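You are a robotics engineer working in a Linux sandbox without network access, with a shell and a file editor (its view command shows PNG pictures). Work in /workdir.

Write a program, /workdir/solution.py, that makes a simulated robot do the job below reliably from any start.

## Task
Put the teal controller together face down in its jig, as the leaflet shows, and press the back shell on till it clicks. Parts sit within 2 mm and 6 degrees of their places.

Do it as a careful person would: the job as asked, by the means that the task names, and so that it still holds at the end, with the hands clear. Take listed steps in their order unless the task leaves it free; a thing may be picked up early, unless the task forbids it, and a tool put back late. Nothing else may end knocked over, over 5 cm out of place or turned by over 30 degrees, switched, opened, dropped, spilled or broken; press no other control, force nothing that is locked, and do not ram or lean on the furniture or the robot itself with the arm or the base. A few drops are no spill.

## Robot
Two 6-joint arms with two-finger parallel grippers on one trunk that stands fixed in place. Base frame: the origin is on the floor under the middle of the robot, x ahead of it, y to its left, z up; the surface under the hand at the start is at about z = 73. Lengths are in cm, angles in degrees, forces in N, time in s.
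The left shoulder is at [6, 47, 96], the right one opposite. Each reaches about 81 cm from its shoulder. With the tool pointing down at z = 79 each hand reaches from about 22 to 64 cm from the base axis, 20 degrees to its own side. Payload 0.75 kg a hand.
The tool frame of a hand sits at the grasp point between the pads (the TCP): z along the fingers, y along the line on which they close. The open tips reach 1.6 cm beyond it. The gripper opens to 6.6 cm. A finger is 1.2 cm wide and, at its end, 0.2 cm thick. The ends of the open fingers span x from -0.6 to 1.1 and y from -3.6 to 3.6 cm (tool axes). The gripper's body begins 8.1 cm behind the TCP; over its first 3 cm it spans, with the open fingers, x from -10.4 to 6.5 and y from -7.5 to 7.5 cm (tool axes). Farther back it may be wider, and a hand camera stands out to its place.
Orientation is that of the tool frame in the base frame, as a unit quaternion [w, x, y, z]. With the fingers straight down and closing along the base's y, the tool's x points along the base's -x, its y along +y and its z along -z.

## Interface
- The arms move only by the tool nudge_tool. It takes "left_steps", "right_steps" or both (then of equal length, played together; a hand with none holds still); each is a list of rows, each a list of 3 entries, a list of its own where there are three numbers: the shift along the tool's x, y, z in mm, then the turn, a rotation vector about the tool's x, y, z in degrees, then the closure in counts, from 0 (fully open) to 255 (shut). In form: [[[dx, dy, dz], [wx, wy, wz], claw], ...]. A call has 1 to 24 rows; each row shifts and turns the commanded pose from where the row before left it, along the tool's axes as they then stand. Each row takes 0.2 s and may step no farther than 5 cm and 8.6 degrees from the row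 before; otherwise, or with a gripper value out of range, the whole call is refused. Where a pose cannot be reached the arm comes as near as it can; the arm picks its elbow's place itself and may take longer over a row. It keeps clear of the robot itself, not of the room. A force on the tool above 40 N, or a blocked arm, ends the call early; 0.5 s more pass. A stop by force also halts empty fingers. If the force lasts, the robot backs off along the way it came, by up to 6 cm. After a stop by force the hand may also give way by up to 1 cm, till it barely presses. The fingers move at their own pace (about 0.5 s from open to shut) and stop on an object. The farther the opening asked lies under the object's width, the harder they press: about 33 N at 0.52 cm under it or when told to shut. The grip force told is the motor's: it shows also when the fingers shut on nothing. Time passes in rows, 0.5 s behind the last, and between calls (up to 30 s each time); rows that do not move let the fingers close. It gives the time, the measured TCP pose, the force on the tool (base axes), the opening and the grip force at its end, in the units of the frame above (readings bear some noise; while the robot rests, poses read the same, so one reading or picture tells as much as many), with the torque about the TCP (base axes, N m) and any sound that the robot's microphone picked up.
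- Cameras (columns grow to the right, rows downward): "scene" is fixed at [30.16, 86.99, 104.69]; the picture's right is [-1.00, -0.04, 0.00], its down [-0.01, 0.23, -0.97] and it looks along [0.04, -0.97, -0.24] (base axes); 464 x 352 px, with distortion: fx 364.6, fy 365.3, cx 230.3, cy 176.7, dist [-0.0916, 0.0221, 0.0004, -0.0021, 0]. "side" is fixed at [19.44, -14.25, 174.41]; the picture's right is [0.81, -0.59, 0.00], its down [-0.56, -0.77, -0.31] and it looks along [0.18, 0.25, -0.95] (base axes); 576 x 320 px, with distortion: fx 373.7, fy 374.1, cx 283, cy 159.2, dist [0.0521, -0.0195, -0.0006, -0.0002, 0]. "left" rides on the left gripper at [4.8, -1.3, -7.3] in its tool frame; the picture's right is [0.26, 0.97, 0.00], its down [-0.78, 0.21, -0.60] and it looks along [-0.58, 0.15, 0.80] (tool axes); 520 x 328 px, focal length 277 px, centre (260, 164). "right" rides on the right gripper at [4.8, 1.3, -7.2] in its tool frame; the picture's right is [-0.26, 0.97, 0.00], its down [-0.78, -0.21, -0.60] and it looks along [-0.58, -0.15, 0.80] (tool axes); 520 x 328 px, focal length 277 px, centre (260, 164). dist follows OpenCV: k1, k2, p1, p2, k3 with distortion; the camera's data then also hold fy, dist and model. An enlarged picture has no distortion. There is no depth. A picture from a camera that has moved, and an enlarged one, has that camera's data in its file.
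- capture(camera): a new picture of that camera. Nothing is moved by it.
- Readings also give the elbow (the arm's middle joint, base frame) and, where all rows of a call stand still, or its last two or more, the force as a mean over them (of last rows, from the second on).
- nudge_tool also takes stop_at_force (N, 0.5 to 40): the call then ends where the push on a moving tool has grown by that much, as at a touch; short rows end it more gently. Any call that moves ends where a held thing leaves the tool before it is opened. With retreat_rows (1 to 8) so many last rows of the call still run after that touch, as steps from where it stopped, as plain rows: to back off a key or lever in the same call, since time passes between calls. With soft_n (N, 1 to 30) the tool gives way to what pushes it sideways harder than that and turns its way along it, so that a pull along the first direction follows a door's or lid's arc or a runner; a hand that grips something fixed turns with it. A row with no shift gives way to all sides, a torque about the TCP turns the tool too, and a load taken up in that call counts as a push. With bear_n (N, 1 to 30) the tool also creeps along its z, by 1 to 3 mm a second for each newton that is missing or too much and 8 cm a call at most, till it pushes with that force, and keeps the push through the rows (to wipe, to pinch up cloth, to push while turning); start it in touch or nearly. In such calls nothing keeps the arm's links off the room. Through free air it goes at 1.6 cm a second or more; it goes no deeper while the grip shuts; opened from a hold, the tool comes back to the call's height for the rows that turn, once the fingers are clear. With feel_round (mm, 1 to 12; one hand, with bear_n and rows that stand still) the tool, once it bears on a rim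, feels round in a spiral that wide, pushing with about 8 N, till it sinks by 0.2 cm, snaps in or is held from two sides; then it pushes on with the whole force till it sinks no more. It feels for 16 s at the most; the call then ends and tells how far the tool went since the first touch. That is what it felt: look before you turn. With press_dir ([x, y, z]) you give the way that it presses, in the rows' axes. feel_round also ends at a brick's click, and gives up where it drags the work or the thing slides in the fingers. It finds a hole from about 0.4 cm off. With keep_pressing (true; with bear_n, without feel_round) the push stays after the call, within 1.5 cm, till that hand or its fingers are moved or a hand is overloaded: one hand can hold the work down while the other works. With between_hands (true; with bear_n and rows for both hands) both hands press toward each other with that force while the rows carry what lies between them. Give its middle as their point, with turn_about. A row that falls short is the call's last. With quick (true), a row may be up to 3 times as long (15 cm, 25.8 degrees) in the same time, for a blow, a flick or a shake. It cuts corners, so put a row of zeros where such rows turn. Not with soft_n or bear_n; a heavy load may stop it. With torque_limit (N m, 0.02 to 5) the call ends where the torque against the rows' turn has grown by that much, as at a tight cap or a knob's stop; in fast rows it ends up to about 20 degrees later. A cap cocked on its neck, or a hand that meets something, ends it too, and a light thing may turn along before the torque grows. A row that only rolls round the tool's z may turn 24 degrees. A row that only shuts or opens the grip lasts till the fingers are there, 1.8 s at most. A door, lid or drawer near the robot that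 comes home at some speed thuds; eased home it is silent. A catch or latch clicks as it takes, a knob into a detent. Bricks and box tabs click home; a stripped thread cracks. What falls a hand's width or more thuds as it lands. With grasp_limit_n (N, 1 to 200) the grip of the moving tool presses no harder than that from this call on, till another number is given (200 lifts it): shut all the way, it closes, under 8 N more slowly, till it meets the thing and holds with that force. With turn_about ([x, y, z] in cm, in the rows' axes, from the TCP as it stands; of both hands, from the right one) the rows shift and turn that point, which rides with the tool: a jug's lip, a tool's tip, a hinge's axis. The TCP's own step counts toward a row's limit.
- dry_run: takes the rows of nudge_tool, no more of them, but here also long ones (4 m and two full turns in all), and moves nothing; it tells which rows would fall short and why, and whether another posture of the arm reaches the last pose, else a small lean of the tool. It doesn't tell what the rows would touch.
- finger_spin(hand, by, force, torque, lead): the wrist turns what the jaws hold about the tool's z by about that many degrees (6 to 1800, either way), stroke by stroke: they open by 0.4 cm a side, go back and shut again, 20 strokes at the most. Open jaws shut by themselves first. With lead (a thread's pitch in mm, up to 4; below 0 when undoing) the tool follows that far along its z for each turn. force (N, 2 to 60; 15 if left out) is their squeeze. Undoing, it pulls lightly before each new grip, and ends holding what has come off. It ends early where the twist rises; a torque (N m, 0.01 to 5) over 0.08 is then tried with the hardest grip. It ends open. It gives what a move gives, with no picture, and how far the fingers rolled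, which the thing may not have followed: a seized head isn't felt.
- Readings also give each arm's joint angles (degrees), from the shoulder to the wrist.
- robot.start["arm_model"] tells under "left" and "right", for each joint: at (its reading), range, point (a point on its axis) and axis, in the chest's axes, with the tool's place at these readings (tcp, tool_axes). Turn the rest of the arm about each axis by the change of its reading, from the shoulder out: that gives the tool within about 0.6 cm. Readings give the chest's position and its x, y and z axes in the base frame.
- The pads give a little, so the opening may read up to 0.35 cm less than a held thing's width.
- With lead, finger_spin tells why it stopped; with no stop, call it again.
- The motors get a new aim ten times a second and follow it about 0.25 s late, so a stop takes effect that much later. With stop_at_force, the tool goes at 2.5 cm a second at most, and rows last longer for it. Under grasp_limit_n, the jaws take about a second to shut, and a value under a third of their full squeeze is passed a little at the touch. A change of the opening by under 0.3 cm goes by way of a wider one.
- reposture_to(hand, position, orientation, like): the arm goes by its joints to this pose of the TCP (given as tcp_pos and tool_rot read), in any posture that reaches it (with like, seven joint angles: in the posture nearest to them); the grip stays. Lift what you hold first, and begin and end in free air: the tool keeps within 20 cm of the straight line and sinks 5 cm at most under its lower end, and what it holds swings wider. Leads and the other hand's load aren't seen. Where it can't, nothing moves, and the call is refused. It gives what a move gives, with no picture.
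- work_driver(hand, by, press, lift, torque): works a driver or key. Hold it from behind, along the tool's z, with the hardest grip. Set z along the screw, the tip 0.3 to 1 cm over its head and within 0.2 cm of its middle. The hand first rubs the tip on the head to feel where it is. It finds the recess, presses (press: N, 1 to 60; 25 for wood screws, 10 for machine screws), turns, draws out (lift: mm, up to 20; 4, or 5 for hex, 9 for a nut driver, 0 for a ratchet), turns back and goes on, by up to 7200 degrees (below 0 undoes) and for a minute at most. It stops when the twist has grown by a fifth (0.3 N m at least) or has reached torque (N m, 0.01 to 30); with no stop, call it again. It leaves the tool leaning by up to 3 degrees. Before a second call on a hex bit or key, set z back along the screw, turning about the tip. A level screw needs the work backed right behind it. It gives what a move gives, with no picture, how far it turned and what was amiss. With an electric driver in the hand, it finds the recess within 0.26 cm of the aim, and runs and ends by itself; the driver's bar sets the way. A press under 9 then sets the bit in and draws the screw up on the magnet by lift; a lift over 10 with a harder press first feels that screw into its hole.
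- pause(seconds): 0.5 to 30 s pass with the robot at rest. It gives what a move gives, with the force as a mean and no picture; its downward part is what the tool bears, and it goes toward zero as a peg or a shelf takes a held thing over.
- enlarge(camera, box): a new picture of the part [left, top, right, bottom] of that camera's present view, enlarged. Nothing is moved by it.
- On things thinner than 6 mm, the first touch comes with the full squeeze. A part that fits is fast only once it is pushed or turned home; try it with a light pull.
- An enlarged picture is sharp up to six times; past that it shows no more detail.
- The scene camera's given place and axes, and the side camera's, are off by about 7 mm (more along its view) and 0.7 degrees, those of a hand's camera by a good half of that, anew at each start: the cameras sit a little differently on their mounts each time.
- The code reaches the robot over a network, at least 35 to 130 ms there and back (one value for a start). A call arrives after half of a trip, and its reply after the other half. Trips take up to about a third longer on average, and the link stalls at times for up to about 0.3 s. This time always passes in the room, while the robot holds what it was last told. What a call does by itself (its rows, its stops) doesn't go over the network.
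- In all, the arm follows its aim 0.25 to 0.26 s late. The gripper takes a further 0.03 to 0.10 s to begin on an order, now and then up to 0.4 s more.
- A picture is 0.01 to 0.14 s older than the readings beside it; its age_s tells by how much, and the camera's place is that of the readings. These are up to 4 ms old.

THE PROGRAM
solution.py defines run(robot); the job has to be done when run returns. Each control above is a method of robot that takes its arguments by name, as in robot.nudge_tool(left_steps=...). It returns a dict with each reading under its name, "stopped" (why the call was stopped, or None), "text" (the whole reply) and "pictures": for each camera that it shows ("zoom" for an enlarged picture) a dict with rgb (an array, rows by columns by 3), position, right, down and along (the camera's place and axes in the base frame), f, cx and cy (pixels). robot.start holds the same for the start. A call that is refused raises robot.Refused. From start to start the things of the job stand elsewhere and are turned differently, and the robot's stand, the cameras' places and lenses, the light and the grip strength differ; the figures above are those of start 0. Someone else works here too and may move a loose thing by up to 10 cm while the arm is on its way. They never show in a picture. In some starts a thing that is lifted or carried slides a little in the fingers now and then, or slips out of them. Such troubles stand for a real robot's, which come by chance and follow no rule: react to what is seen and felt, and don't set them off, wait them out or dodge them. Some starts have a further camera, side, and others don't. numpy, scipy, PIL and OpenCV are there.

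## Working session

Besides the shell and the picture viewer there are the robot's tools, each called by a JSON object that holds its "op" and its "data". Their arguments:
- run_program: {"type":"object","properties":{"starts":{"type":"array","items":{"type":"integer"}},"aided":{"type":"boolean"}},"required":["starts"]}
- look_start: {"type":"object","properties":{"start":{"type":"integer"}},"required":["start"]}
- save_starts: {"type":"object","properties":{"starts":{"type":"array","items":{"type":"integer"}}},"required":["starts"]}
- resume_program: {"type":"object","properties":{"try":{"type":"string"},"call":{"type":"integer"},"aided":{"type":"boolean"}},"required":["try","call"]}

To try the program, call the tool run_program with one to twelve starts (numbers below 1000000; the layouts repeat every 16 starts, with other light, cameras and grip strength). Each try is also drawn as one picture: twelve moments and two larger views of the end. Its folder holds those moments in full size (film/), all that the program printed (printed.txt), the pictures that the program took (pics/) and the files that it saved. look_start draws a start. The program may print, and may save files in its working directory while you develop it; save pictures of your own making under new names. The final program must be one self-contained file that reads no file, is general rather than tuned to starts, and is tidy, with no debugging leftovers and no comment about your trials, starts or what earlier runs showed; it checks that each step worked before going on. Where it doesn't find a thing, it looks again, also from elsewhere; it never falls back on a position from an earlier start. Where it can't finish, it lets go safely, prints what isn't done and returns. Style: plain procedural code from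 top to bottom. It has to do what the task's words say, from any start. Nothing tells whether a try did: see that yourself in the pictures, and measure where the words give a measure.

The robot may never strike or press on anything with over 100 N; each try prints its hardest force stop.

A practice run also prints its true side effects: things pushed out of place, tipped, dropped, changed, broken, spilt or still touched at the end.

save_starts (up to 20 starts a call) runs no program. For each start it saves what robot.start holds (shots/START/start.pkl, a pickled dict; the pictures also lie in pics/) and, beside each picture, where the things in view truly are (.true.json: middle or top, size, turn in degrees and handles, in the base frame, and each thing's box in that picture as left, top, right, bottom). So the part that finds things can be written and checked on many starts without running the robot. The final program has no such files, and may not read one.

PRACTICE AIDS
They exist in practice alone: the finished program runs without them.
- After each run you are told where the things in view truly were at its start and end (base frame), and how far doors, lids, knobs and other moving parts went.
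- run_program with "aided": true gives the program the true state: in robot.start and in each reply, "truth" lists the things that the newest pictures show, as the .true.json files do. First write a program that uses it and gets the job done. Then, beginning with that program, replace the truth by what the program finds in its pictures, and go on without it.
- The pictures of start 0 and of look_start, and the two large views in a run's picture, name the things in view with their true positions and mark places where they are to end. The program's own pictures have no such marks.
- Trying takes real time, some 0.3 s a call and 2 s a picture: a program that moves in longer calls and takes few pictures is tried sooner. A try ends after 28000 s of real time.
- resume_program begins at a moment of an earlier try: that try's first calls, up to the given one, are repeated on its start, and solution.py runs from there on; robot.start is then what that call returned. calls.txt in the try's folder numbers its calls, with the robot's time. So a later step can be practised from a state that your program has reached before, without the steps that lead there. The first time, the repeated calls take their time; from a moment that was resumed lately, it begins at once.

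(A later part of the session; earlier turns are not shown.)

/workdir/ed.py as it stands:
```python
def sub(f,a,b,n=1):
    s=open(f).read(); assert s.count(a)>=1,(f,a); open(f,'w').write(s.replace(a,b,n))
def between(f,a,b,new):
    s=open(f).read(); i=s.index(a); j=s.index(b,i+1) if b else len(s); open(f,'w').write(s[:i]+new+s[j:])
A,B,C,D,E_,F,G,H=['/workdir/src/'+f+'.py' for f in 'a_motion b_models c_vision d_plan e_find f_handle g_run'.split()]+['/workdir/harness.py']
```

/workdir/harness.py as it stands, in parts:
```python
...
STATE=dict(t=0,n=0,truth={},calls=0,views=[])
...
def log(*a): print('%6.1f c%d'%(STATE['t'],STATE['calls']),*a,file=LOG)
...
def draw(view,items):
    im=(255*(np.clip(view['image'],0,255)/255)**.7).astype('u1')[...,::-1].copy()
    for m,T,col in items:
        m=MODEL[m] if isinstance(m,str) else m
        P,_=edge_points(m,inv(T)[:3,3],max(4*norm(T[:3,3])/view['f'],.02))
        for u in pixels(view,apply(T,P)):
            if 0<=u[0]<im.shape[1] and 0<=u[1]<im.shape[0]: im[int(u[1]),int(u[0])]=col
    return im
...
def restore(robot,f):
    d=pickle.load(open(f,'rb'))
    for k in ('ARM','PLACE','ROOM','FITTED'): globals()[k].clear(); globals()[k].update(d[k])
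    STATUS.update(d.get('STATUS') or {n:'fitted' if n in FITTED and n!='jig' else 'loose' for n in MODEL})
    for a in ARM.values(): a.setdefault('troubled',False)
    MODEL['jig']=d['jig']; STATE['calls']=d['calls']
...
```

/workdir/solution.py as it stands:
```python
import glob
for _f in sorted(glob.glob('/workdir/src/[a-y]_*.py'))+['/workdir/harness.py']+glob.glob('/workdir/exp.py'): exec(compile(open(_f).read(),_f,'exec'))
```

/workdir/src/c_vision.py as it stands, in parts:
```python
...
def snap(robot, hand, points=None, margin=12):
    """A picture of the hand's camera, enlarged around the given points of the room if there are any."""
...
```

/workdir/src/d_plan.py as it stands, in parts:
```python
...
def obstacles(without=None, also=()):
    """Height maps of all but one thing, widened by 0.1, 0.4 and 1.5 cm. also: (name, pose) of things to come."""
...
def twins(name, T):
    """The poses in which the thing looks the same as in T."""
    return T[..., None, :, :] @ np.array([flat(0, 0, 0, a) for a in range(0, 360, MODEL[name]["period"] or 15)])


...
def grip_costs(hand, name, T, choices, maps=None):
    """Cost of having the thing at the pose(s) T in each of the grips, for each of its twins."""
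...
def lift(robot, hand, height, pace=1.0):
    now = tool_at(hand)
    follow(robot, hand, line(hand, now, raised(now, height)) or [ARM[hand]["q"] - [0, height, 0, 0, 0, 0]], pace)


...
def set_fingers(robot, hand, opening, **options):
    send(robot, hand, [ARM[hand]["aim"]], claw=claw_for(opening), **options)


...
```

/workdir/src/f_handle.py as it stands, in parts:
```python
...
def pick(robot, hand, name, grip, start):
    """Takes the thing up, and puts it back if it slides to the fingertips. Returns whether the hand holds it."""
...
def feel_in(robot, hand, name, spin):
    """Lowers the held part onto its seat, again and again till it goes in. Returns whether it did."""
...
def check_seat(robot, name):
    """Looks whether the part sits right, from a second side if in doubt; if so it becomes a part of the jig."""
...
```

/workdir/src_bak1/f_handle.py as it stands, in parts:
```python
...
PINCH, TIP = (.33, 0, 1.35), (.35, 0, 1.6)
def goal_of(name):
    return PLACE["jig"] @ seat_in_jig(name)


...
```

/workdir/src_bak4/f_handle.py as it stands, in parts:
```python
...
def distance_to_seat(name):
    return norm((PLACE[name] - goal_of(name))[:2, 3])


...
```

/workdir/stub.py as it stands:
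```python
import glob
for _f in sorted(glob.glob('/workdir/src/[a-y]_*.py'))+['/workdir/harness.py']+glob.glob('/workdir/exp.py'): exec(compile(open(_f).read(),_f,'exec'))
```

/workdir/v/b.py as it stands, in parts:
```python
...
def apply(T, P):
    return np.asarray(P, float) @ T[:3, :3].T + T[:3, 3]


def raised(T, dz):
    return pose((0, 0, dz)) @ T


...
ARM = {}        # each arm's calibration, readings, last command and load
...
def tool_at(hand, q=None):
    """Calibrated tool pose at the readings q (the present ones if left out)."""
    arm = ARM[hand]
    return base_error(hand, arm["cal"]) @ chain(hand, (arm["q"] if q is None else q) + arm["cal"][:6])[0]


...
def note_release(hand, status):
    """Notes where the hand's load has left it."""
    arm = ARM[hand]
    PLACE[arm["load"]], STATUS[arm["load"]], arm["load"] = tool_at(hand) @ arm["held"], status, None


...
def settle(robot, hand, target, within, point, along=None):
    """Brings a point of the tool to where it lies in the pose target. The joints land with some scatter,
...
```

```bash
cd /workdir && python3 - <<'E'
from ed import *
between(F,'def let_go(','def pick(','''def work_free(robot, hand, opening):
    """Opens the fingers inside the front shell and raises them bit by bit, till they can spread without wedging in it."""
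    arm = ARM[hand]
    for step in range(5):
        set_fingers(robot, hand, opening)
        log("OPENED" if arm["opening"] > opening - .12 else "WEDGED", step, "%.2f" % opening, arm["opening"], STATE["last"][hand + "_finger_force"], tool_at(hand)[:3, 3])
        if arm["opening"] < opening - .12:
            set_fingers(robot, hand, max(arm["opening"] - .15, arm["width"] + .06))
        elif step:
            return
        lift(robot, hand, .5)
        opening = arm["width"] + .95


def let_go(robot, hand, status="loose", rise=HOVER):
    """Opens the fingers a little and draws them off upward."""
    arm, name = ARM[hand], ARM[hand]["load"]
    note_release(hand, status)
    if distance_to_seat(name) < 1.5 and name in ("sheet", "board", *RINGS):
        work_free(robot, hand, arm["width"] + .6 if name in RINGS else arm["opening"] + .34)
    else:
        set_fingers(robot, hand, arm["width"] + .6)
    lift(robot, hand, rise)


''')
E
sed -n '/^def work_free/,/^def pick/p' src/f_handle.py | tail -16
cat > exp.py <<'E'
def truth_line(robot,hand,label):
    v=snap(robot,hand); t=STATE['truth']; n=STATE['n']=STATE['n']+1
    cv2.imwrite('o/%03d.jpg'%n,draw(v,[]))
    log(label,'#%d'%n,'pinch',apply(inv(PLACE['jig'])@tool_at(hand),PINCH),'open',ARM[hand]['opening'],ARM[hand]['force'],
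        {k:(t[k]['centre'],t[k]['yaw'],t[k]['tilt']) for k in ('front','purple','board','jig') if k in t and (k!='board' or '139' in os.getcwd())})
def experiment(robot):
    s=os.getcwd().split('start')[-1]
    cp,name,hand={'90':(358,'purple','right'),'139':(477,'board','right')}[s]
    restore(robot,'/workdir/runs/046_start%s/cp%d.pkl'%(s,cp))
    arm, (_, _, entry, _, release) = ARM[hand], SEAT[name]
    grip = dict(pose=inv(arm["held"]), width=arm["width"])
    cost = grip_costs(hand, name, raised(goal_of(name), release), [grip], obstacles())[:, 0]
    cost = np.minimum(cost, 50 + grip_costs(hand, name, goal_of(name), [grip])[:, 0])
    spin = twins(name, np.eye(4))[cost.argmin()]
    settle(robot, hand, raised(goal_of(name) @ spin, entry + .6) @ inv(arm["held"]), (.2, .2, .25, 2), arm["held"][:3, 3])
    log('feel',feel_in(robot,hand,name,spin))
    _lift=lift
    def lift2(*a,**k):
        truth_line(robot,hand,'pre'); _lift(*a,**k); truth_line(robot,hand,'lifted')
    globals()['lift']=lift2
    let_go(robot,hand,'laid',2.5)
    globals()['lift']=_lift
    check_seat(robot,name)
E
cp stub.py solution.py
```

```text
        lift(robot, hand, .5)
        opening = arm["width"] + .95


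def let_go(robot, hand, status="loose", rise=HOVER):
    """Opens the fingers a little and draws them off upward."""
    arm, name = ARM[hand], ARM[hand]["load"]
    note_release(hand, status)
    if distance_to_seat(name) < 1.5 and name in ("sheet", "board", *RINGS):
        work_free(robot, hand, arm["width"] + .6 if name in RINGS else arm["opening"] + .34)
    else:
        set_fingers(robot, hand, arm["width"] + .6)
    lift(robot, hand, rise)


def pick(robot, hand, name, grip, start):
```

{"op": "resume_program", "data": {"try": "046_start90", "call": 358, "aided": true}}

```text
start 90: the program ran to its end; ended at 646 s after 65 calls; force stops 0; side effects: none; picture: runs/048_start90/film.png
truly, at the start (base frame, cm): controller jig middle [54.8, -7.6, 74.5], turned -80.0 degrees; front shell middle [58.7, 10.7, 74.5], turned -102.0 degrees; orange pad button middle [45.8, -23.0, 74.2], turned 25.0 degrees; white pad button middle [32.3, -0.4, 74.2], turned -69.0 degrees; purple pad button middle [36.1, 19.2, 74.2], turned 28.0 degrees; yellow pad button middle [30.1, -4.1, 73.6], turned -104.0 degrees; direction key middle [46.1, 18.3, 74.2], turned -17.0 degrees; rubber key sheet middle [40.5, -4.0, 74.7], turned -94.0 degrees; main board middle [57.5, -25.5, 74.8], turned -97.0 degrees; pouch battery middle [36.1, 5.7, 74.0], turned 148.0 degrees; vibration motor middle [50.1, -36.9, 74.1], turned -61.0 degrees; back shell middle [39.7, -34.6, 74.5], turned 88.0 degrees; project mat middle [48.0, -6.0, 73.7], turned -90.0 degrees; controller leaflet middle [77.6, -8.2, 86.3], turned -94.0 degrees
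truly, at the end (base frame, cm): controller jig middle [51.9, -9.2, 74.5], turned -90.0 degrees; front shell middle [52.0, -9.2, 75.6], turned -90.0 degrees; orange pad button middle [45.8, -23.0, 74.2], turned 25.0 degrees; white pad button middle [32.3, -0.4, 74.2], turned -69.0 degrees; purple pad button middle [52.0, -6.4, 74.9], turned 134.0 degrees; yellow pad button middle [30.1, -4.1, 73.6], turned -104.0 degrees; direction key middle [52.0, -13.2, 74.9], turned -91.0 degrees; rubber key sheet middle [40.1, -4.3, 74.7], turned -92.0 degrees; main board middle [57.5, -25.5, 74.8], turned -97.0 degrees; pouch battery middle [36.1, 5.7, 74.0], turned 148.0 degrees; vibration motor middle [50.1, -36.9, 74.1], turned -61.0 degrees; back shell middle [39.7, -34.6, 74.5], turned 88.0 degrees; project mat middle [48.0, -6.0, 73.7], turned -90.0 degrees; controller leaflet middle [77.6, -8.2, 86.3], turned -94.0 degrees; orange t-shirt middle [78.6, -41.7, 76.2], its own corners (two of the hem, then the upper outer ends) [[79.0, -49.6, 73.1], [78.2, -42.4, 73.1], [88.4, -36.8, 73.1], [70.9, -47.2, 73.1]], the middle of its top edge [80.8, -33.3, 73.5], 20% lying open
```

```bash
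cd /workdir && sed -n '/down \[/,$p' runs/048_start90/log.txt | cut -c1-300
```

```text
 633.1 c411 down [ 0.11  0.07 -0.38] [-4.6 -5.2  6.5]
 633.1 c411 feel True
 634.9 c412 WEDGED 0 2.00 1.66 0.1 [50.91 -7.18 76.87]
 636.5 c414 pre #8 pinch [-2.62 -0.12  2.25] open 1.36 [1.6 0.9 0.6] {'front': ([51.9, -9.2, 75.6], -91.0, 0), 'purple': ([52.0, -6.4, 74.9], 137.0, 0), 'jig': ([51.9, -9.1, 74.5], -90.0, 0)}
 638.4 c416 lifted #9 pinch [-2.54 -0.22  2.35] open 1.54 [ 3.6  4.6 -0.4] {'front': ([51.9, -9.1, 75.6], -90.0, 0), 'purple': ([51.9, -6.4, 74.9], 138.0, 0), 'jig': ([51.9, -9.1, 74.5], -90.0, 0)}
 639.9 c417 OPENED 1 2.35 2.32 0.1 [50.68 -6.99 77.06]
 639.9 c418 pre #10 pinch [-2.78 -0.33  2.44] open 2.32 [-1.2 -0.2  0.4] {'front': ([51.9, -9.2, 75.6], -91.0, 0), 'purple': ([52.0, -6.4, 74.9], 134.0, 0), 'jig': ([51.9, -9.2, 74.5], -90.0, 0)}
 641.6 c420 lifted #11 pinch [-2.7  -0.35  4.89] open 2.32 [ 3.   1.9 -4.6] {'front': ([52.0, -9.2, 75.6], -90.0, 0), 'purple': ([52.0, -6.4, 74.9], 134.0, 0), 'jig': ([51.9, -9.2, 74.5], -90.0, 0)}
 645.8 c422 see#12 under [ 0.05 -0.   -0.1  -0.58  0.97  0.02] seen 0.83 share 0.87
 645.8 c423 see#13 purple r r0.4 q 0.94 seen 0.85 paint 1.00 share 0.70 next 0.93 [52.03 -6.8  74.31] yaw -168.4 tilt 0.3 err [ 0.03 -0.4 ] yaw -0.0 tilt(true) 0 z 0.01 0.8s
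 645.8 c423 SEATED purple [-0.06 -0.02  0.    0.32  0.09 -3.04] -0.00 [74.3, 75.5] 0
 645.8 c423 END
```

{"op": "resume_program", "data": {"try": "046_start139", "call": 477, "aided": true}}

```text
start 139: the program ran to its end; ended at 795 s after 28 calls; force stops 0; side effects: none; picture: runs/049_start139/film.png
truly, at the start (base frame, cm): controller jig middle [57.0, -6.0, 74.5], turned -90.0 degrees; front shell middle [54.9, 23.4, 74.5], turned 102.0 degrees; orange pad button middle [39.4, 20.6, 74.2], turned -97.0 degrees; white pad button middle [44.3, 24.3, 74.2], turned 74.0 degrees; purple pad button middle [40.7, -6.8, 74.2], turned 171.0 degrees; yellow pad button middle [66.9, -12.8, 74.2], turned 106.0 degrees; direction key middle [45.6, 5.5, 74.2], turned 6.0 degrees; rubber key sheet middle [45.5, -4.0, 74.7], turned -94.0 degrees; main board middle [62.5, -25.5, 74.8], turned -97.0 degrees; pouch battery middle [38.5, -16.8, 74.0], turned -49.0 degrees; vibration motor middle [44.7, -35.4, 74.1], turned 46.0 degrees; back shell middle [44.9, -28.5, 74.5], turned -177.0 degrees; project mat middle [53.0, -6.0, 73.7], turned -90.0 degrees
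truly, at the end (base frame, cm): controller jig middle [54.1, -12.6, 74.5], turned -90.0 degrees; front shell middle [54.1, -12.7, 75.6], turned -91.0 degrees; orange pad button middle [54.2, -7.4, 74.9], turned 42.0 degrees; white pad button middle [55.3, -8.7, 74.9], turned 177.0 degrees; purple pad button middle [54.2, -9.9, 74.9], turned 84.0 degrees; direction key middle [54.0, -16.7, 74.9], turned -1.0 degrees; rubber key sheet middle [54.0, -12.7, 75.8], turned -91.0 degrees; main board middle [54.1, -12.8, 76.3], turned -91.0 degrees; pouch battery middle [38.5, -16.8, 74.0], turned -49.0 degrees; vibration motor middle [44.7, -35.4, 74.1], turned 46.0 degrees; back shell middle [44.9, -28.5, 74.5], turned -177.0 degrees; project mat middle [53.0, -6.0, 73.7], turned -90.0 degrees; controller leaflet middle [81.8, -7.6, 86.3], turned -91.0 degrees; orange t-shirt middle [83.6, -41.7, 76.2], its own corners (two of the hem, then the upper outer ends) [[84.0, -49.6, 73.1], [83.2, -42.4, 73.1], [93.4, -36.8, 73.1], [75.9, -47.2, 73.1]], the middle of its top edge [85.8, -33.3, 73.5], 20% lying open
```

```bash
cd /workdir && sed -n '/down \[/,$p' runs/049_start139/log.txt | cut -c1-330
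```

```text
 776.1 c488 down [-0.06 -0.14 -0.32] [ 3.7  3.2 -5.2]
 776.1 c488 feel True
 777.5 c489 WEDGED 0 5.04 4.85 0.0 [ 53.53 -14.1   77.43]
 778.4 c491 pre #3 pinch [0.24 0.   2.68] open 4.85 [ 7.9  5.8 -4.6] {'front': ([54.1, -12.7, 75.9], -90.0, 3), 'purple': ([54.1, -10.0, 75.2], 85.0, 3), 'board': ([54.0, -12.7, 76.4], -89.0, 3), 'jig': ([54.1, -12.6, 74.5], -90.0, 0)}
 780.3 c493 lifted #4 pinch [ 0.28 -0.1   3.07] open 4.85 [ 5.1  3.2 -4.5] {'front': ([54.0, -12.7, 76.2], -90.0, 3), 'purple': ([54.0, -10.0, 75.6], 85.0, 3), 'board': ([53.9, -12.8, 76.9], -89.0, 4), 'jig': ([54.1, -12.6, 74.5], -90.0, 0)}
 786.0 c494 WEDGED 1 5.75 4.92 0.0 [ 53.53 -14.12  77.94]
 787.6 c496 pre #5 pinch [ 0.29 -0.05  3.22] open 4.81 [ 4.5  4.4 -2.9] {'front': ([54.1, -12.7, 75.6], -91.0, 0), 'purple': ([54.2, -9.9, 74.9], 84.0, 0), 'board': ([54.1, -12.8, 76.3], -91.0, 1), 'jig': ([54.1, -12.6, 74.5], -90.0, 0)}
 788.8 c498 lifted #6 pinch [ 0.34 -0.06  3.52] open 4.81 [ 4.3  3.1 -4.3] {'front': ([54.1, -12.7, 75.6], -91.0, 0), 'purple': ([54.2, -9.9, 74.9], 84.0, 0), 'board': ([54.1, -12.8, 76.3], -91.0, 1), 'jig': ([54.1, -12.6, 74.5], -90.0, 0)}
 789.9 c499 OPENED 2 5.75 5.7 0.1 [ 53.54 -14.22  78.28]
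 789.9 c500 pre #7 pinch [ 0.36 -0.03  3.56] open 5.7 [ 6.5  4.5 -4.4] {'front': ([54.1, -12.7, 75.6], -91.0, 0), 'purple': ([54.2, -9.9, 74.9], 84.0, 0), 'board': ([54.1, -12.8, 76.3], -91.0, 1), 'jig': ([54.1, -12.6, 74.5], -90.0, 0)}
 791.6 c502 lifted #8 pinch [ 0.46 -0.06  5.86] open 5.7 [ 0.6  1.9 -4.7] {'front': ([54.1, -12.7, 75.6], -91.0, 0), 'purple': ([54.2, -9.9, 74.9], 84.0, 0), 'board': ([54.1, -12.8, 76.3], -91.0, 1), 'jig': ([54.1, -12.6, 74.5], -90.0, 0)}
 794.5 c504 see#9 under [-0.06  0.02 -0.09 -0.74 -0.35 -0.01] seen 0.76 share 0.95
 794.5 c505 see#10 board r r0.4 q 0.93 seen 0.84 paint 1.00 share 0.97 next 0.93 [ 53.78 -13.21  76.01] yaw -91.2 tilt 0.9 err [-0.31 -0.41] yaw -0.2 tilt(true) 1 z 0.01 0.4s
 794.5 c505 SEATED board [ 0.06 -0.06  0.   -0.81  0.55 -0.24] 0.23 [76.0, 76.5] 1
 794.5 c505 END
```

```bash
cd /workdir && python3 - <<'E'
from ed import *
between(F,'def work_free(','def let_go(','''def work_free(robot, hand, opening):
    """Opens the fingers inside the front shell and raises them bit by bit, till they can spread without wedging in it."""
    arm = ARM[hand]

    def spreads_to(opening):
        set_fingers(robot, hand, opening)
        log("OPENED" if arm["opening"] > opening - .12 else "WEDGED", "%.2f" % opening, arm["opening"], tool_at(hand)[:3, 3])
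        return arm["opening"] > opening - .12

    if spreads_to(opening):
        lift(robot, hand, .6)
    for _ in range(4):
        if spreads_to(arm["width"] + .95):
            return
        set_fingers(robot, hand, max(arm["opening"] - .15, arm["width"] + .05))
        lift(robot, hand, .6)


''')
E
rm exp.py; python3 build.py v/b.py; python3 -m pyflakes v/b.py 2>/dev/null | head; python3 -c "import ast;ast.parse(open('v/b.py').read())"; wc v/b.py; cat build.py head.txt; cat stub.py; cmp stub.py solution.py; sed -n '/^def insert/,/^def sight_in/p' src/f_handle.py | grep -n let_go; cat sumry.py
```

```text
2096 lines; longest 179
  2095  14338 103518 v/b.py
import glob,re,ast,sys
src=open('/workdir/head.txt').read()
for f in sorted(glob.glob('/workdir/src/[a-y]_*.py')):
    t=open(f).read()
    src+=('\n' if t.startswith('\n') else '')+t
lines=[l for l in src.split('\n') if not re.match(r'\s*(log|trace|shown|checkpoint)\(',l)]
src=re.sub(r'\n{4,}','\n\n\n','\n'.join(lines))
ast.parse(src)
assert not re.search(r'\b(STATE|log\(|trace\(|shown\(|checkpoint)',src.replace('np.log(','').replace('np.trace(','')),'dev leftovers'
open(sys.argv[1] if len(sys.argv)>1 else '/workdir/solution.py','w').write(src)
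print(len(src.split('\n')),'lines; longest',max(map(len,src.split('\n'))))
"""Puts the teal controller together face down in its jig and presses the back shell on till it clicks.

The hands' cameras survey the mat and calibrate the arms against the jig. Each part is then found by its edges
and colours, picked up, felt into its seat and checked there, in the leaflet's order. Lengths are in cm, angles
in degrees, and poses are 4 x 4 matrices in the base frame.
"""
import glob
for _f in sorted(glob.glob('/workdir/src/[a-y]_*.py'))+['/workdir/harness.py']+glob.glob('/workdir/exp.py'): exec(compile(open(_f).read(),_f,'exec'))
32:            let_go(robot, hand, "laid", 2.5)
import sys,re,glob
# one line per run: time, parts done, notable events
for d in sys.argv[1:]:
    L=open(d+'/log.txt').read().split('\n'); out=[]; 
    for l in L:
        m=re.match(r'\s*([\d.]+) c(\d+) (.*)',l)
        if not m: continue
        t,c,x=m.groups(); w=x.split()
        if x.startswith('CHECKPOINT done'): out.append('|')
        elif x.startswith('CHECKPOINT surv'): out.append('sv%d|'%float(t))
        elif w[0]=='PLAN': out.append(w[1][:3]+('*' if x.endswith(']') else ''))
        elif w[0]=='before': out.append('.')
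        elif w[0]=='rubbed': out.append('r')
        elif w[0]=='above': out.append('h')
        elif w[0] in('SLIPPED','CRASH','SHOVE','DRAGGED','REGAINED','unsettled','BLOCKED'): out.append(f' {w[0]}@{c} ')
        elif w[0]=='STOPPED' and 'left the tool' not in x: out.append(f' STOP@{c} ')
        elif w[0]=='SOUND': out.append(f'<{w[-1]}>')
        elif w[0]=='candidate': out.append('?')
        elif w[0]=='SEATED': out.append('s')
        elif x.startswith('lies otherwise'): out.append('~')
        elif x.startswith('PRESS 20'): out.append('P')
        elif w[0]=='END': out.append(' END%d c%s'%(float(t),c))
    print(d.split('/')[-1],''.join(out))
```

{"op": "run_program", "data": {"starts": [135,145,146,147,150,152,154,155,156,157,158,159], "aided": true}}

```text
start 135: the program ran to its end; ended at 719 s after 469 calls; force stops 0; side effects: none; picture: runs/050_start135/film.png
truly, at the start (base frame, cm): controller jig middle [47.0, -11.0, 74.5], turned -90.0 degrees; front shell middle [34.2, 23.2, 74.5], turned -49.0 degrees; orange pad button middle [44.0, 12.5, 74.2], turned 53.0 degrees; white pad button middle [29.5, -12.8, 74.2], turned -178.0 degrees; purple pad button middle [39.2, -17.5, 74.2], turned 168.0 degrees; yellow pad button middle [40.6, 1.4, 74.2], turned 24.0 degrees; direction key middle [32.4, 8.9, 74.2], turned 47.0 degrees; rubber key sheet middle [35.5, -9.0, 74.7], turned -94.0 degrees; main board middle [52.5, -30.5, 74.8], turned -97.0 degrees; pouch battery middle [42.9, -40.6, 74.0], turned -34.0 degrees; vibration motor middle [28.6, -31.6, 74.1], turned -152.0 degrees; back shell middle [41.3, -29.1, 74.5], turned -95.0 degrees; project mat middle [43.0, -11.0, 73.7], turned -90.0 degrees; orange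 t-shirt middle [73.6, -46.7, 76.2], its own corners (two of the hem, then the upper outer ends) [[74.0, -54.6, 73.1], [73.2, -47.4, 73.1], [83.4, -41.8, 73.1], [65.9, -52.2, 73.1]], the middle of its top edge [75.8, -38.3, 73.5], 20% lying open; controller leaflet middle [72.6, -12.1, 86.3], turned -94.0 degrees
truly, at the end (base frame, cm): controller jig middle [46.9, -11.1, 74.5], turned -90.0 degrees; front shell middle [46.9, -11.1, 75.6], turned -90.0 degrees; orange pad button middle [46.8, -5.9, 74.9], turned 93.0 degrees; white pad button middle [48.1, -7.1, 74.9], turned 91.0 degrees; purple pad button middle [46.9, -8.4, 74.9], turned 43.0 degrees; yellow pad button middle [45.6, -7.1, 74.9], turned 10.0 degrees; direction key middle [46.9, -15.1, 74.9], turned 0.0 degrees; rubber key sheet middle [46.9, -11.1, 75.8], turned -89.0 degrees; main board middle [46.8, -11.1, 76.3], turned -90.0 degrees; pouch battery middle [46.9, -7.1, 76.6], turned -90.0 degrees; vibration motor middle [46.9, -15.3, 76.7], turned -90.0 degrees; back shell middle [46.9, -11.1, 76.7], turned -91.0 degrees; project mat middle [43.0, -11.0, 73.7], turned -90.0 degrees
The controller is put together and its back shell has clicked home.

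start 145: the program ran to its end; ended at 739 s after 511 calls; force stops 0; side effects: none; picture: runs/050_start145/film.png
truly, at the start (base frame, cm): controller jig middle [57.6, 23.3, 74.5], turned -83.0 degrees; front shell middle [58.8, 44.4, 74.5], turned -95.0 degrees; orange pad button middle [33.7, 29.0, 74.2], turned -47.0 degrees; white pad button middle [32.9, 16.0, 74.2], turned -56.0 degrees; purple pad button middle [48.2, 34.0, 74.2], turned 85.0 degrees; yellow pad button middle [44.1, 34.2, 74.2], turned -111.0 degrees; direction key middle [46.6, 21.6, 74.2], turned 85.0 degrees; rubber key sheet middle [40.5, 21.0, 74.7], turned -94.0 degrees; main board middle [57.5, -0.5, 74.8], turned -97.0 degrees; pouch battery middle [50.0, -13.4, 74.0], turned 87.0 degrees; vibration motor middle [42.7, 9.7, 74.1], turned -14.0 degrees; back shell middle [40.9, -5.8, 74.5], turned 120.0 degrees; project mat middle [48.0, 19.0, 73.7], turned -90.0 degrees; controller leaflet middle [77.4, 27.2, 86.3], turned -93.0 degrees
truly, at the end (base frame, cm): controller jig middle [57.4, 23.4, 74.5], turned -83.0 degrees; front shell middle [57.5, 23.4, 75.6], turned -83.0 degrees; direction key middle [57.9, 19.4, 74.9], turned 98.0 degrees; rubber key sheet middle [57.4, 23.4, 75.8], turned -82.0 degrees; main board middle [57.5, 23.4, 76.3], turned -82.0 degrees; pouch battery middle [57.0, 27.4, 76.6], turned -82.0 degrees; vibration motor middle [58.1, 19.3, 76.7], turned -82.0 degrees; back shell middle [57.5, 23.4, 76.7], turned 97.0 degrees; project mat middle [48.0, 19.0, 73.7], turned -90.0 degrees
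The controller is put together and its back shell has clicked home.

start 146: the program ran to its end; ended at 994 s after 635 calls; force stops 0; side effects: none; picture: runs/050_start146/film.png
truly, at the start (base frame, cm): controller jig middle [56.7, -6.2, 74.5], turned 107.0 degrees; front shell middle [56.6, 15.8, 74.5], turned -176.0 degrees; orange pad button middle [45.8, 22.4, 74.2], turned 78.0 degrees; white pad button middle [51.3, 7.6, 74.2], turned 149.0 degrees; purple pad button middle [44.5, 2.7, 74.2], turned -37.0 degrees; yellow pad button middle [30.1, 9.7, 73.6], turned 91.0 degrees; direction key middle [44.8, 14.2, 74.2], turned 93.0 degrees; rubber key sheet middle [40.5, -9.0, 74.7], turned -94.0 degrees; main board middle [57.5, -30.5, 74.8], turned -97.0 degrees; pouch battery middle [50.2, -20.8, 74.0], turned 85.0 degrees; vibration motor middle [53.0, -44.1, 74.1], turned -168.0 degrees; back shell middle [35.6, -27.7, 74.5], turned 95.0 degrees; project mat middle [48.0, -11.0, 73.7], turned -90.0 degrees; controller leaflet middle [77.5, -9.7, 86.3], turned -89.0 degrees
truly, at the end (base frame, cm): controller jig middle [53.3, -8.0, 74.5], turned 91.0 degrees; front shell middle [53.3, -8.0, 75.6], turned -89.0 degrees; orange pad button middle [53.2, -2.7, 74.9], turned 120.0 degrees; white pad button middle [54.5, -3.9, 74.9], turned 167.0 degrees; purple pad button middle [53.3, -5.2, 74.9], turned -118.0 degrees; yellow pad button middle [52.0, -4.0, 74.9], turned -23.0 degrees; direction key middle [53.4, -12.0, 74.9], turned 91.0 degrees; rubber key sheet middle [53.3, -7.9, 75.8], turned -90.0 degrees; main board middle [53.3, -8.0, 76.3], turned -89.0 degrees; pouch battery middle [53.2, -3.9, 76.6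], turned -88.0 degrees; vibration motor middle [53.3, -12.1, 76.7], turned -89.0 degrees; back shell middle [53.3, -8.0, 76.7], turned -89.0 degrees; project mat middle [48.0, -11.0, 73.7], turned -90.0 degrees
The controller is put together and its back shell has clicked home.

start 147: the program ran to its end; ended at 959 s after 651 calls; force stops 0; side effects: none; picture: runs/050_start147/film.png
truly, at the start (base frame, cm): controller jig middle [52.0, -6.0, 74.5], turned -90.0 degrees; front shell middle [57.5, 13.0, 74.5], turned -84.0 degrees; orange pad button middle [35.8, 22.0, 74.2], turned 168.0 degrees; white pad button middle [50.4, 19.7, 74.2], turned -149.0 degrees; purple pad button middle [38.1, 28.6, 74.2], turned 75.0 degrees; yellow pad button middle [36.3, 6.2, 74.2], turned 23.0 degrees; direction key middle [31.6, -8.5, 74.1], turned -84.0 degrees; rubber key sheet middle [40.5, -4.0, 74.7], turned -94.0 degrees; main board middle [57.5, -25.5, 74.8], turned -97.0 degrees; pouch battery middle [60.1, -6.5, 74.0], turned -31.0 degrees; vibration motor middle [36.3, -14.4, 74.1], turned -36.0 degrees; back shell middle [49.6, -32.1, 74.5], turned -91.0 degrees; project mat middle [48.0, -6.0, 73.7], turned -90.0 degrees; controller leaflet middle [77.6, -3.4, 86.3], turned -95.0 degrees
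truly, at the end (base frame, cm): controller jig middle [51.9, -6.0, 74.5], turned -90.0 degrees; front shell middle [51.9, -6.1, 75.6], turned -90.0 degrees; orange pad button middle [51.8, -0.9, 74.9], turned 36.0 degrees; white pad button middle [53.1, -2.0, 74.9], turned -75.0 degrees; purple pad button middle [51.9, -3.3, 74.9], turned -100.0 degrees; direction key middle [51.9, -10.0, 74.9], turned -90.0 degrees; rubber key sheet middle [51.8, -6.0, 75.8], turned -90.0 degrees; main board middle [51.9, -6.0, 76.3], turned -90.0 degrees; pouch battery middle [51.9, -2.0, 76.6], turned -90.0 degrees; vibration motor middle [51.9, -10.1, 76.7], turned -90.0 degrees; back shell middle [51.9, -6.1, 76.7], turned -89.0 degrees
The controller is put together and its back shell has clicked home.

start 150: the program ran to its end; ended at 1037 s after 662 calls; force stops 0; side effects: none; picture: runs/050_start150/film.png
truly, at the start (base frame, cm): controller jig middle [53.0, 7.0, 74.5], turned 91.0 degrees; front shell middle [35.6, 31.0, 74.5], turned -125.0 degrees; orange pad button middle [51.8, 24.9, 74.2], turned -70.0 degrees; white pad button middle [54.5, 29.4, 74.2], turned 55.0 degrees; purple pad button middle [33.8, -1.6, 74.2], turned 34.0 degrees; yellow pad button middle [60.3, -2.4, 74.2], turned 91.0 degrees; direction key middle [47.7, 27.4, 74.2], turned 3.0 degrees; rubber key sheet middle [40.5, 1.0, 74.7], turned -94.0 degrees; main board middle [57.5, -20.5, 74.8], turned -97.0 degrees; pouch battery middle [33.9, -16.7, 74.0], turned 161.0 degrees; vibration motor middle [44.8, -10.4, 74.1], turned 73.0 degrees; back shell middle [36.0, -27.6, 74.5], turned 63.0 degrees; project mat middle [48.0, -1.0, 73.7], turned -90.0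 degrees
truly, at the end (base frame, cm): controller jig middle [52.5, 7.3, 74.5], turned 89.0 degrees; front shell middle [52.4, 7.4, 75.6], turned -91.0 degrees; direction key middle [52.4, 3.3, 74.9], turned -1.0 degrees; rubber key sheet middle [52.5, 7.3, 75.8], turned -91.0 degrees; main board middle [52.5, 7.4, 76.3], turned -91.0 degrees; pouch battery middle [52.5, 11.4, 76.6], turned -91.0 degrees; vibration motor middle [52.4, 3.2, 76.7], turned -91.0 degrees; back shell middle [52.4, 7.4, 76.7], turned -91.0 degrees
The controller is put together and its back shell has clicked home.

start 152: the program ran to its end; ended at 921 s after 567 calls; force stops 0; side effects: none; picture: runs/050_start152/film.png
truly, at the start (base frame, cm): controller jig middle [54.2, -7.6, 74.5], turned 94.0 degrees; front shell middle [51.4, 22.8, 74.5], turned 41.0 degrees; orange pad button middle [46.1, -3.9, 74.2], turned -81.0 degrees; white pad button middle [34.5, 13.7, 74.2], turned 157.0 degrees; purple pad button middle [36.2, -19.7, 74.2], turned -44.0 degrees; yellow pad button middle [61.5, -4.5, 74.2], turned 95.0 degrees; direction key middle [55.4, 9.9, 74.2], turned 92.0 degrees; rubber key sheet middle [40.5, -4.0, 74.7], turned -94.0 degrees; main board middle [57.5, -25.5, 74.8], turned -97.0 degrees; pouch battery middle [50.2, 8.9, 74.0], turned 163.0 degrees; vibration motor middle [36.7, -14.8, 74.1], turned -57.0 degrees; back shell middle [37.2, -31.3, 74.5], turned -142.0 degrees; project mat middle [48.0, -6.0, 73.7], turned -90.0 degrees
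truly, at the end (base frame, cm): controller jig middle [54.0, -7.8, 74.5], turned 94.0 degrees; front shell middle [53.9, -7.8, 75.6], turned -86.0 degrees; white pad button middle [54.9, -3.8, 74.9], turned 82.0 degrees; direction key middle [54.3, -11.8, 74.9], turned 5.0 degrees; rubber key sheet middle [53.9, -7.8, 75.8], turned -86.0 degrees; main board middle [53.9, -7.8, 76.3], turned -87.0 degrees; pouch battery middle [53.7, -3.8, 76.6], turned -87.0 degrees; vibration motor middle [54.2, -11.9, 76.7], turned -87.0 degrees; back shell middle [53.9, -7.8, 76.7], turned 94.0 degrees
The controller is put together and its back shell has clicked home.

start 154: the program ran to its end; ended at 1548 s after 1050 calls; force stops 1, the hardest at 40 N; side effects: none; picture: runs/050_start154/film.png
truly, at the start (base frame, cm): controller jig middle [54.8, -7.6, 74.5], turned -80.0 degrees; front shell middle [58.7, 10.7, 74.5], turned -102.0 degrees; orange pad button middle [45.8, -23.0, 74.2], turned 25.0 degrees; white pad button middle [32.3, -0.4, 74.2], turned -69.0 degrees; purple pad button middle [36.1, 19.2, 74.2], turned 28.0 degrees; yellow pad button middle [30.1, -4.1, 73.6], turned -104.0 degrees; direction key middle [46.1, 18.3, 74.2], turned -17.0 degrees; rubber key sheet middle [40.5, -4.0, 74.7], turned -94.0 degrees; main board middle [57.5, -25.5, 74.8], turned -97.0 degrees; pouch battery middle [36.1, 5.7, 74.0], turned 148.0 degrees; vibration motor middle [50.1, -36.9, 74.1], turned -61.0 degrees; back shell middle [39.7, -34.6, 74.5], turned 88.0 degrees; project mat middle [48.0, -6.0, 73.7], turned -90.0 degrees
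truly, at the end (base frame, cm): controller jig middle [51.7, -9.7, 74.5], turned -86.0 degrees; front shell middle [51.8, -9.7, 75.6], turned -86.0 degrees; purple pad button middle [51.5, -6.9, 74.9], turned 43.0 degrees; direction key middle [52.0, -13.6, 74.9], turned -86.0 degrees; rubber key sheet middle [51.7, -9.7, 75.8], turned -86.0 degrees; main board middle [51.8, -9.6, 76.3], turned -86.0 degrees; pouch battery middle [51.4, -5.7, 76.6], turned -86.0 degrees; vibration motor middle [52.1, -13.8, 76.7], turned -86.0 degrees; back shell middle [51.8, -9.7, 76.7], turned 94.0 degrees
CRASH

start 155: the program ran to its end; ended at 688 s after 409 calls; force stops 0; side effects: none; picture: runs/050_start155/film.png
truly, at the start (base frame, cm): controller jig middle [57.0, -6.0, 74.5], turned -90.0 degrees; front shell middle [54.9, 23.4, 74.5], turned 102.0 degrees; orange pad button middle [39.4, 20.6, 74.2], turned -97.0 degrees; white pad button middle [44.3, 24.3, 74.2], turned 74.0 degrees; purple pad button middle [40.7, -6.8, 74.2], turned 171.0 degrees; yellow pad button middle [66.9, -12.8, 74.2], turned 106.0 degrees; direction key middle [45.6, 5.5, 74.2], turned 6.0 degrees; rubber key sheet middle [45.5, -4.0, 74.7], turned -94.0 degrees; main board middle [62.5, -25.5, 74.8], turned -97.0 degrees; pouch battery middle [38.5, -16.8, 74.0], turned -49.0 degrees; vibration motor middle [44.7, -35.4, 74.1], turned 46.0 degrees; back shell middle [44.9, -28.5, 74.5], turned -177.0 degrees; project mat middle [53.0, -6.0, 73.7], turned -90.0 degrees
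truly, at the end (base frame, cm): controller jig middle [54.3, -7.8, 74.5], turned -96.0 degrees; front shell middle [54.3, -7.8, 75.7], turned -96.0 degrees; orange pad button middle [54.8, -2.6, 74.8], turned 27.0 degrees; white pad button middle [56.0, -4.0, 75.0], turned 9.0 degrees; yellow pad button middle [64.2, -4.3, 74.2], turned 113.0 degrees; direction key middle [53.9, -11.8, 74.9], turned -6.0 degrees; rubber key sheet middle [45.5, -4.0, 74.7], turned -94.0 degrees; main board middle [62.5, -25.5, 74.8], turned -97.0 degrees; pouch battery middle [38.5, -16.8, 74.0], turned -49.0 degrees; vibration motor middle [44.7, -35.4, 74.1], turned 46.0 degrees; back shell middle [44.9, -28.5, 74.5], turned -177.0 degrees
Not done: the back shell hasn't clicked home. Parts that aren't in: yellow, sheet, board, battery, motor, back

start 156: the program ran to its end; ended at 746 s after 509 calls; force stops 0; side effects: none; picture: runs/050_start156/film.png
truly, at the start (base frame, cm): controller jig middle [46.3, 4.2, 74.5], turned -102.0 degrees; front shell middle [44.8, 25.2, 74.5], turned 101.0 degrees; orange pad button middle [27.8, -11.8, 74.2], turned -142.0 degrees; white pad button middle [37.2, 13.3, 74.2], turned -153.0 degrees; purple pad button middle [52.2, 17.9, 74.2], turned 13.0 degrees; yellow pad button middle [30.2, 17.2, 74.2], turned -177.0 degrees; direction key middle [55.8, 0.2, 74.2], turned -23.0 degrees; rubber key sheet middle [35.5, -4.0, 74.7], turned -94.0 degrees; main board middle [52.5, -25.5, 74.8], turned -97.0 degrees; pouch battery middle [51.3, -35.5, 74.0], turned -118.0 degrees; vibration motor middle [35.2, -15.3, 74.1], turned -108.0 degrees; back shell middle [33.7, -30.0, 74.5], turned -162.0 degrees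; project mat middle [43.0, -6.0, 73.7], turned -90.0 degrees; controller leaflet middle [72.3, 3.9, 86.3], turned -87.0 degrees
truly, at the end (base frame, cm): controller jig middle [45.6, 4.0, 74.5], turned -102.0 degrees; front shell middle [45.6, 4.0, 75.6], turned -102.0 degrees; orange pad button middle [46.8, 9.2, 74.9], turned -163.0 degrees; white pad button middle [47.8, 7.7, 74.9], turned 108.0 degrees; purple pad button middle [46.3, 6.7, 74.9], turned 25.0 degrees; yellow pad button middle [45.3, 8.2, 74.9], turned 91.0 degrees; direction key middle [44.8, 0.1, 74.9], turned -13.0 degrees; rubber key sheet middle [45.7, 4.0, 75.8], turned -103.0 degrees; main board middle [45.6, 4.1, 76.3], turned -103.0 degrees; pouch battery middle [46.5, 7.9, 76.6], turned -103.0 degrees; vibration motor middle [44.7, 0.0, 76.7], turned -103.0 degrees; back shell middle [45.6, 4.0, 76.7], turned 78.0 degrees
The controller is put together and its back shell has clicked home.

start 157: the program ran to its end; ended at 949 s after 624 calls; force stops 0; side effects: none; picture: runs/050_start157/film.png
truly, at the start (base frame, cm): controller jig middle [52.0, -11.0, 74.5], turned -90.0 degrees; front shell middle [57.5, 8.0, 74.5], turned -84.0 degrees; orange pad button middle [42.0, 12.3, 74.2], turned 21.0 degrees; white pad button middle [32.3, 17.8, 74.2], turned -54.0 degrees; purple pad button middle [32.4, 12.9, 74.2], turned 43.0 degrees; yellow pad button middle [44.3, 17.9, 74.2], turned -122.0 degrees; direction key middle [31.5, 3.4, 74.0], turned -101.0 degrees; rubber key sheet middle [40.5, -9.0, 74.7], turned -94.0 degrees; main board middle [57.5, -30.5, 74.8], turned -97.0 degrees; pouch battery middle [52.5, -40.6, 74.0], turned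 158.0 degrees; vibration motor middle [44.7, -42.3, 74.1], turned 116.0 degrees; back shell middle [34.8, -33.6, 74.5], turned 87.0 degrees; project mat middle [48.0, -11.0, 73.7], turned -90.0 degrees
truly, at the end (base frame, cm): controller jig middle [51.7, -11.1, 74.5], turned -90.0 degrees; front shell middle [51.8, -11.1, 75.6], turned -90.0 degrees; orange pad button middle [51.8, -5.9, 74.9], turned 59.0 degrees; white pad button middle [53.0, -7.1, 74.9], turned -44.0 degrees; purple pad button middle [51.8, -8.4, 74.9], turned -50.0 degrees; yellow pad button middle [50.5, -7.2, 74.9], turned -71.0 degrees; direction key middle [51.8, -15.1, 74.9], turned -180.0 degrees; rubber key sheet middle [51.8, -11.2, 75.8], turned -91.0 degrees; main board middle [51.7, -11.2, 76.3], turned -90.0 degrees; pouch battery middle [51.7, -7.3, 76.6], turned -90.0 degrees; vibration motor middle [51.7, -15.4, 76.7], turned -90.0 degrees; back shell middle [51.8, -11.1, 76.7], turned -89.0 degrees; project mat middle [48.0, -11.0, 73.7], turned -90.0 degrees
The controller is put together and its back shell has clicked home.

start 158: the program ran to its end; ended at 1038 s after 695 calls; force stops 0; side effects: none; picture: runs/050_start158/film.png
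truly, at the start (base frame, cm): controller jig middle [52.0, -1.0, 74.5], turned -90.0 degrees; front shell middle [42.8, 31.0, 74.5], turned -172.0 degrees; orange pad button middle [60.0, 26.0, 74.2], turned 94.0 degrees; white pad button middle [32.7, -3.0, 74.2], turned 24.0 degrees; purple pad button middle [41.0, -8.4, 74.2], turned 117.0 degrees; yellow pad button middle [50.0, 21.0, 74.2], turned -77.0 degrees; direction key middle [32.9, 21.5, 74.2], turned -155.0 degrees; rubber key sheet middle [40.5, 1.0, 74.7], turned -94.0 degrees; main board middle [57.5, -20.5, 74.8], turned -97.0 degrees; pouch battery middle [46.5, -17.0, 74.0], turned 20.0 degrees; vibration motor middle [64.4, -25.1, 74.0], turned -38.0 degrees; back shell middle [54.4, -33.3, 74.5], turned 163.0 degrees; project mat middle [48.0, -1.0, 73.7], turned -90.0 degrees
truly, at the end (base frame, cm): controller jig middle [51.6, -1.3, 74.5], turned -90.0 degrees; front shell middle [51.7, -1.2, 75.6], turned -90.0 degrees; purple pad button middle [51.7, 1.5, 74.9], turned 134.0 degrees; direction key middle [51.6, -5.2, 74.9], turned -91.0 degrees; rubber key sheet middle [51.7, -1.2, 75.8], turned -91.0 degrees; main board middle [51.6, -1.3, 76.3], turned -90.0 degrees; pouch battery middle [51.7, 2.8, 76.6], turned -91.0 degrees; vibration motor middle [51.7, -5.5, 76.7], turned -90.0 degrees; back shell middle [51.7, -1.2, 76.7], turned -90.0 degrees
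The controller is put together and its back shell has clicked home.

start 159: the program ran to its end; ended at 878 s after 614 calls; force stops 0; side effects: none; picture: runs/050_start159/film.png
truly, at the start (base frame, cm): controller jig middle [52.0, -1.0, 74.5], turned -90.0 degrees; front shell middle [57.5, 18.0, 74.5], turned -84.0 degrees; orange pad button middle [38.1, 24.9, 74.2], turned 166.0 degrees; white pad button middle [45.6, 27.1, 74.2], turned 87.0 degrees; purple pad button middle [42.8, 10.1, 74.2], turned 100.0 degrees; yellow pad button middle [51.9, 28.1, 74.2], turned -19.0 degrees; direction key middle [31.3, -1.6, 74.0], turned -29.0 degrees; rubber key sheet middle [40.5, 1.0, 74.7], turned -94.0 degrees; main board middle [57.5, -20.5, 74.8], turned -97.0 degrees; pouch battery middle [40.3, -28.4, 74.0], turned 107.0 degrees; vibration motor middle [38.1, -8.4, 74.1], turned -19.0 degrees; back shell middle [38.5, -17.2, 74.5], turned -161.0 degrees; project mat middle [48.0, -1.0, 73.7], turned -90.0 degrees
truly, at the end (base frame, cm): controller jig middle [51.9, -1.0, 74.5], turned -90.0 degrees; front shell middle [51.9, -1.0, 75.6], turned -90.0 degrees; yellow pad button middle [50.6, 3.0, 74.9], turned -122.0 degrees; direction key middle [51.9, -5.0, 74.9], turned -90.0 degrees; rubber key sheet middle [51.9, -1.1, 75.8], turned -91.0 degrees; main board middle [52.0, -1.1, 76.3], turned -90.0 degrees; pouch battery middle [52.0, 3.0, 76.6], turned -90.0 degrees; vibration motor middle [51.9, -5.2, 76.7], turned -90.0 degrees; back shell middle [51.9, -1.0, 76.7], turned 90.0 degrees
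The controller is put together and its back shell has clicked home.
```

```bash
cd /workdir && python3 sumry.py runs/050_*; grep -c OPENED runs/050_*/log.txt; grep WEDGED runs/050_*/log.txt
```

```text
050_start135 sv177|fro*fro.s|key..s|pur.s|ora.s|whi.s|yel.s|she.s|boa.s|bat.s|mot.s|bach<snap>s|P END719 c469
050_start145 sv143|fro.s|key..s|pur..s|ora.s|whi.s|yel.s|she.s|boa.s|bat*bat.ssbat.s|mot.s|bach<snap>s|P END739 c511
050_start146 sv159| DRAGGED@83 fro*fro.s|key*key.s|pur.rs|ora...s|whi*whi.rs|yel~yel*yel.s|she.s|boa.s|bat*bat.s|mot.s|bac BLOCKED@591 bach<snap>s|P END994 c635
050_start147 sv169|batfro*fro.s|key~key......key.s|pur.rs|ora.r.rs|whi.r.r.s|yel.s|she.s|boa.s|bat.r.r.ss|mot.s|bach<snap>s|P END959 c651
050_start150 sv181|fro.s|key.s|pur.s|ora.s|whi.s|yel*yel.rs|she.s|boa*boa.s|bat*bat.rs|mot*mot.r.r.r.s|bac*bac BLOCKED@613 bach<snap>s|P END1036 c662
050_start152 sv168|yelfro*?fro*fro.s|key*key.s|pur.s|ora.s|whi.rs|yel.rs|she.s|boa.s|bat*bat..s|mot.s|bach<snap>s|P END921 c567
050_start154 sv176| DRAGGED@86 fro SHOVE@86 ?fro* SLIPPED@113 ?fro SLIPPED@132 ?fro.s|key*?key*key.....s|pur...r...pur..rs|ora.s|whi.s|yel~yel*yel~yel.s|she.r.r.r.s|boa.s|bat*bat.ss|mot.s|bachssbachss|PPPbachssbachssbachsPPPbach<snap>ssP STOP@1047  CRASH@1050  END1547 c1050
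050_start155 sv189| DRAGGED@92 fro*fro.s|key.s|pur.s|ora*ora.s|whi*whi.s|yel?yel SHOVE@350 ?yel SHOVE@353 ?yel SHOVE@356 ?yel SHOVE@359 ?yel SHOVE@362 ?yel SHOVE@365 ?yel SHOVE@368 ?yel SHOVE@371 ?yel SHOVE@374 ?yel SHOVE@377 ?yel SHOVE@380 ?yel SHOVE@383 ?yel SHOVE@386 ?yel SHOVE@389 ?yel SHOVE@392 ?yel SHOVE@395 ?yel SHOVE@398 ?yel SHOVE@401 ?yel SHOVE@404 ? END687 c409
050_start156 sv159|fro.s|key.s|pur.s|ora.r.rs|whi.s|yel.s|she.s|boa.s|bat..s|mot.s|bachssbach<snap>s|P END745 c509
050_start157 sv175|fro*fro.s|key~key......key..s|pur.s|ora.rs|whi*whi.rs|yel*yel.s|she.rs|boa.s|bat..s|mot.s|bach<snap>s|P END948 c624
050_start158 sv173|fro.rs|key*key.s|pur.rs|ora.r.rs|whi.rs|yel.s|she.s|boa.s|bat*bat..s|mot*~mot SHOVE@472 ?mot*mot.s|bachss|PPPbachssbach<snap>sP END1038 c695
050_start159 sv179|fro.s|key~key......key.s|pur.rs|ora.s|whi.rs|yel?yel.s|she.s|boa.r.r.r.r.rs|bat*bat.s|mot.s|bach<snap>s|P END878 c614
runs/050_start135/log.txt:12
runs/050_start145/log.txt:12
runs/050_start146/log.txt:12
runs/050_start147/log.txt:12
runs/050_start150/log.txt:12
runs/050_start152/log.txt:12
runs/050_start154/log.txt:12
runs/050_start155/log.txt:6
runs/050_start156/log.txt:12
runs/050_start157/log.txt:12
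runs/050_start158/log.txt:12
runs/050_start159/log.txt:12
runs/050_start146/log.txt: 747.5 c449 WEDGED 5.35 4.87 [53.57 -8.86 77.47]
runs/050_start147/log.txt: 743.1 c478 WEDGED 5.35 4.9 [52.02 -6.78 77.24]
```

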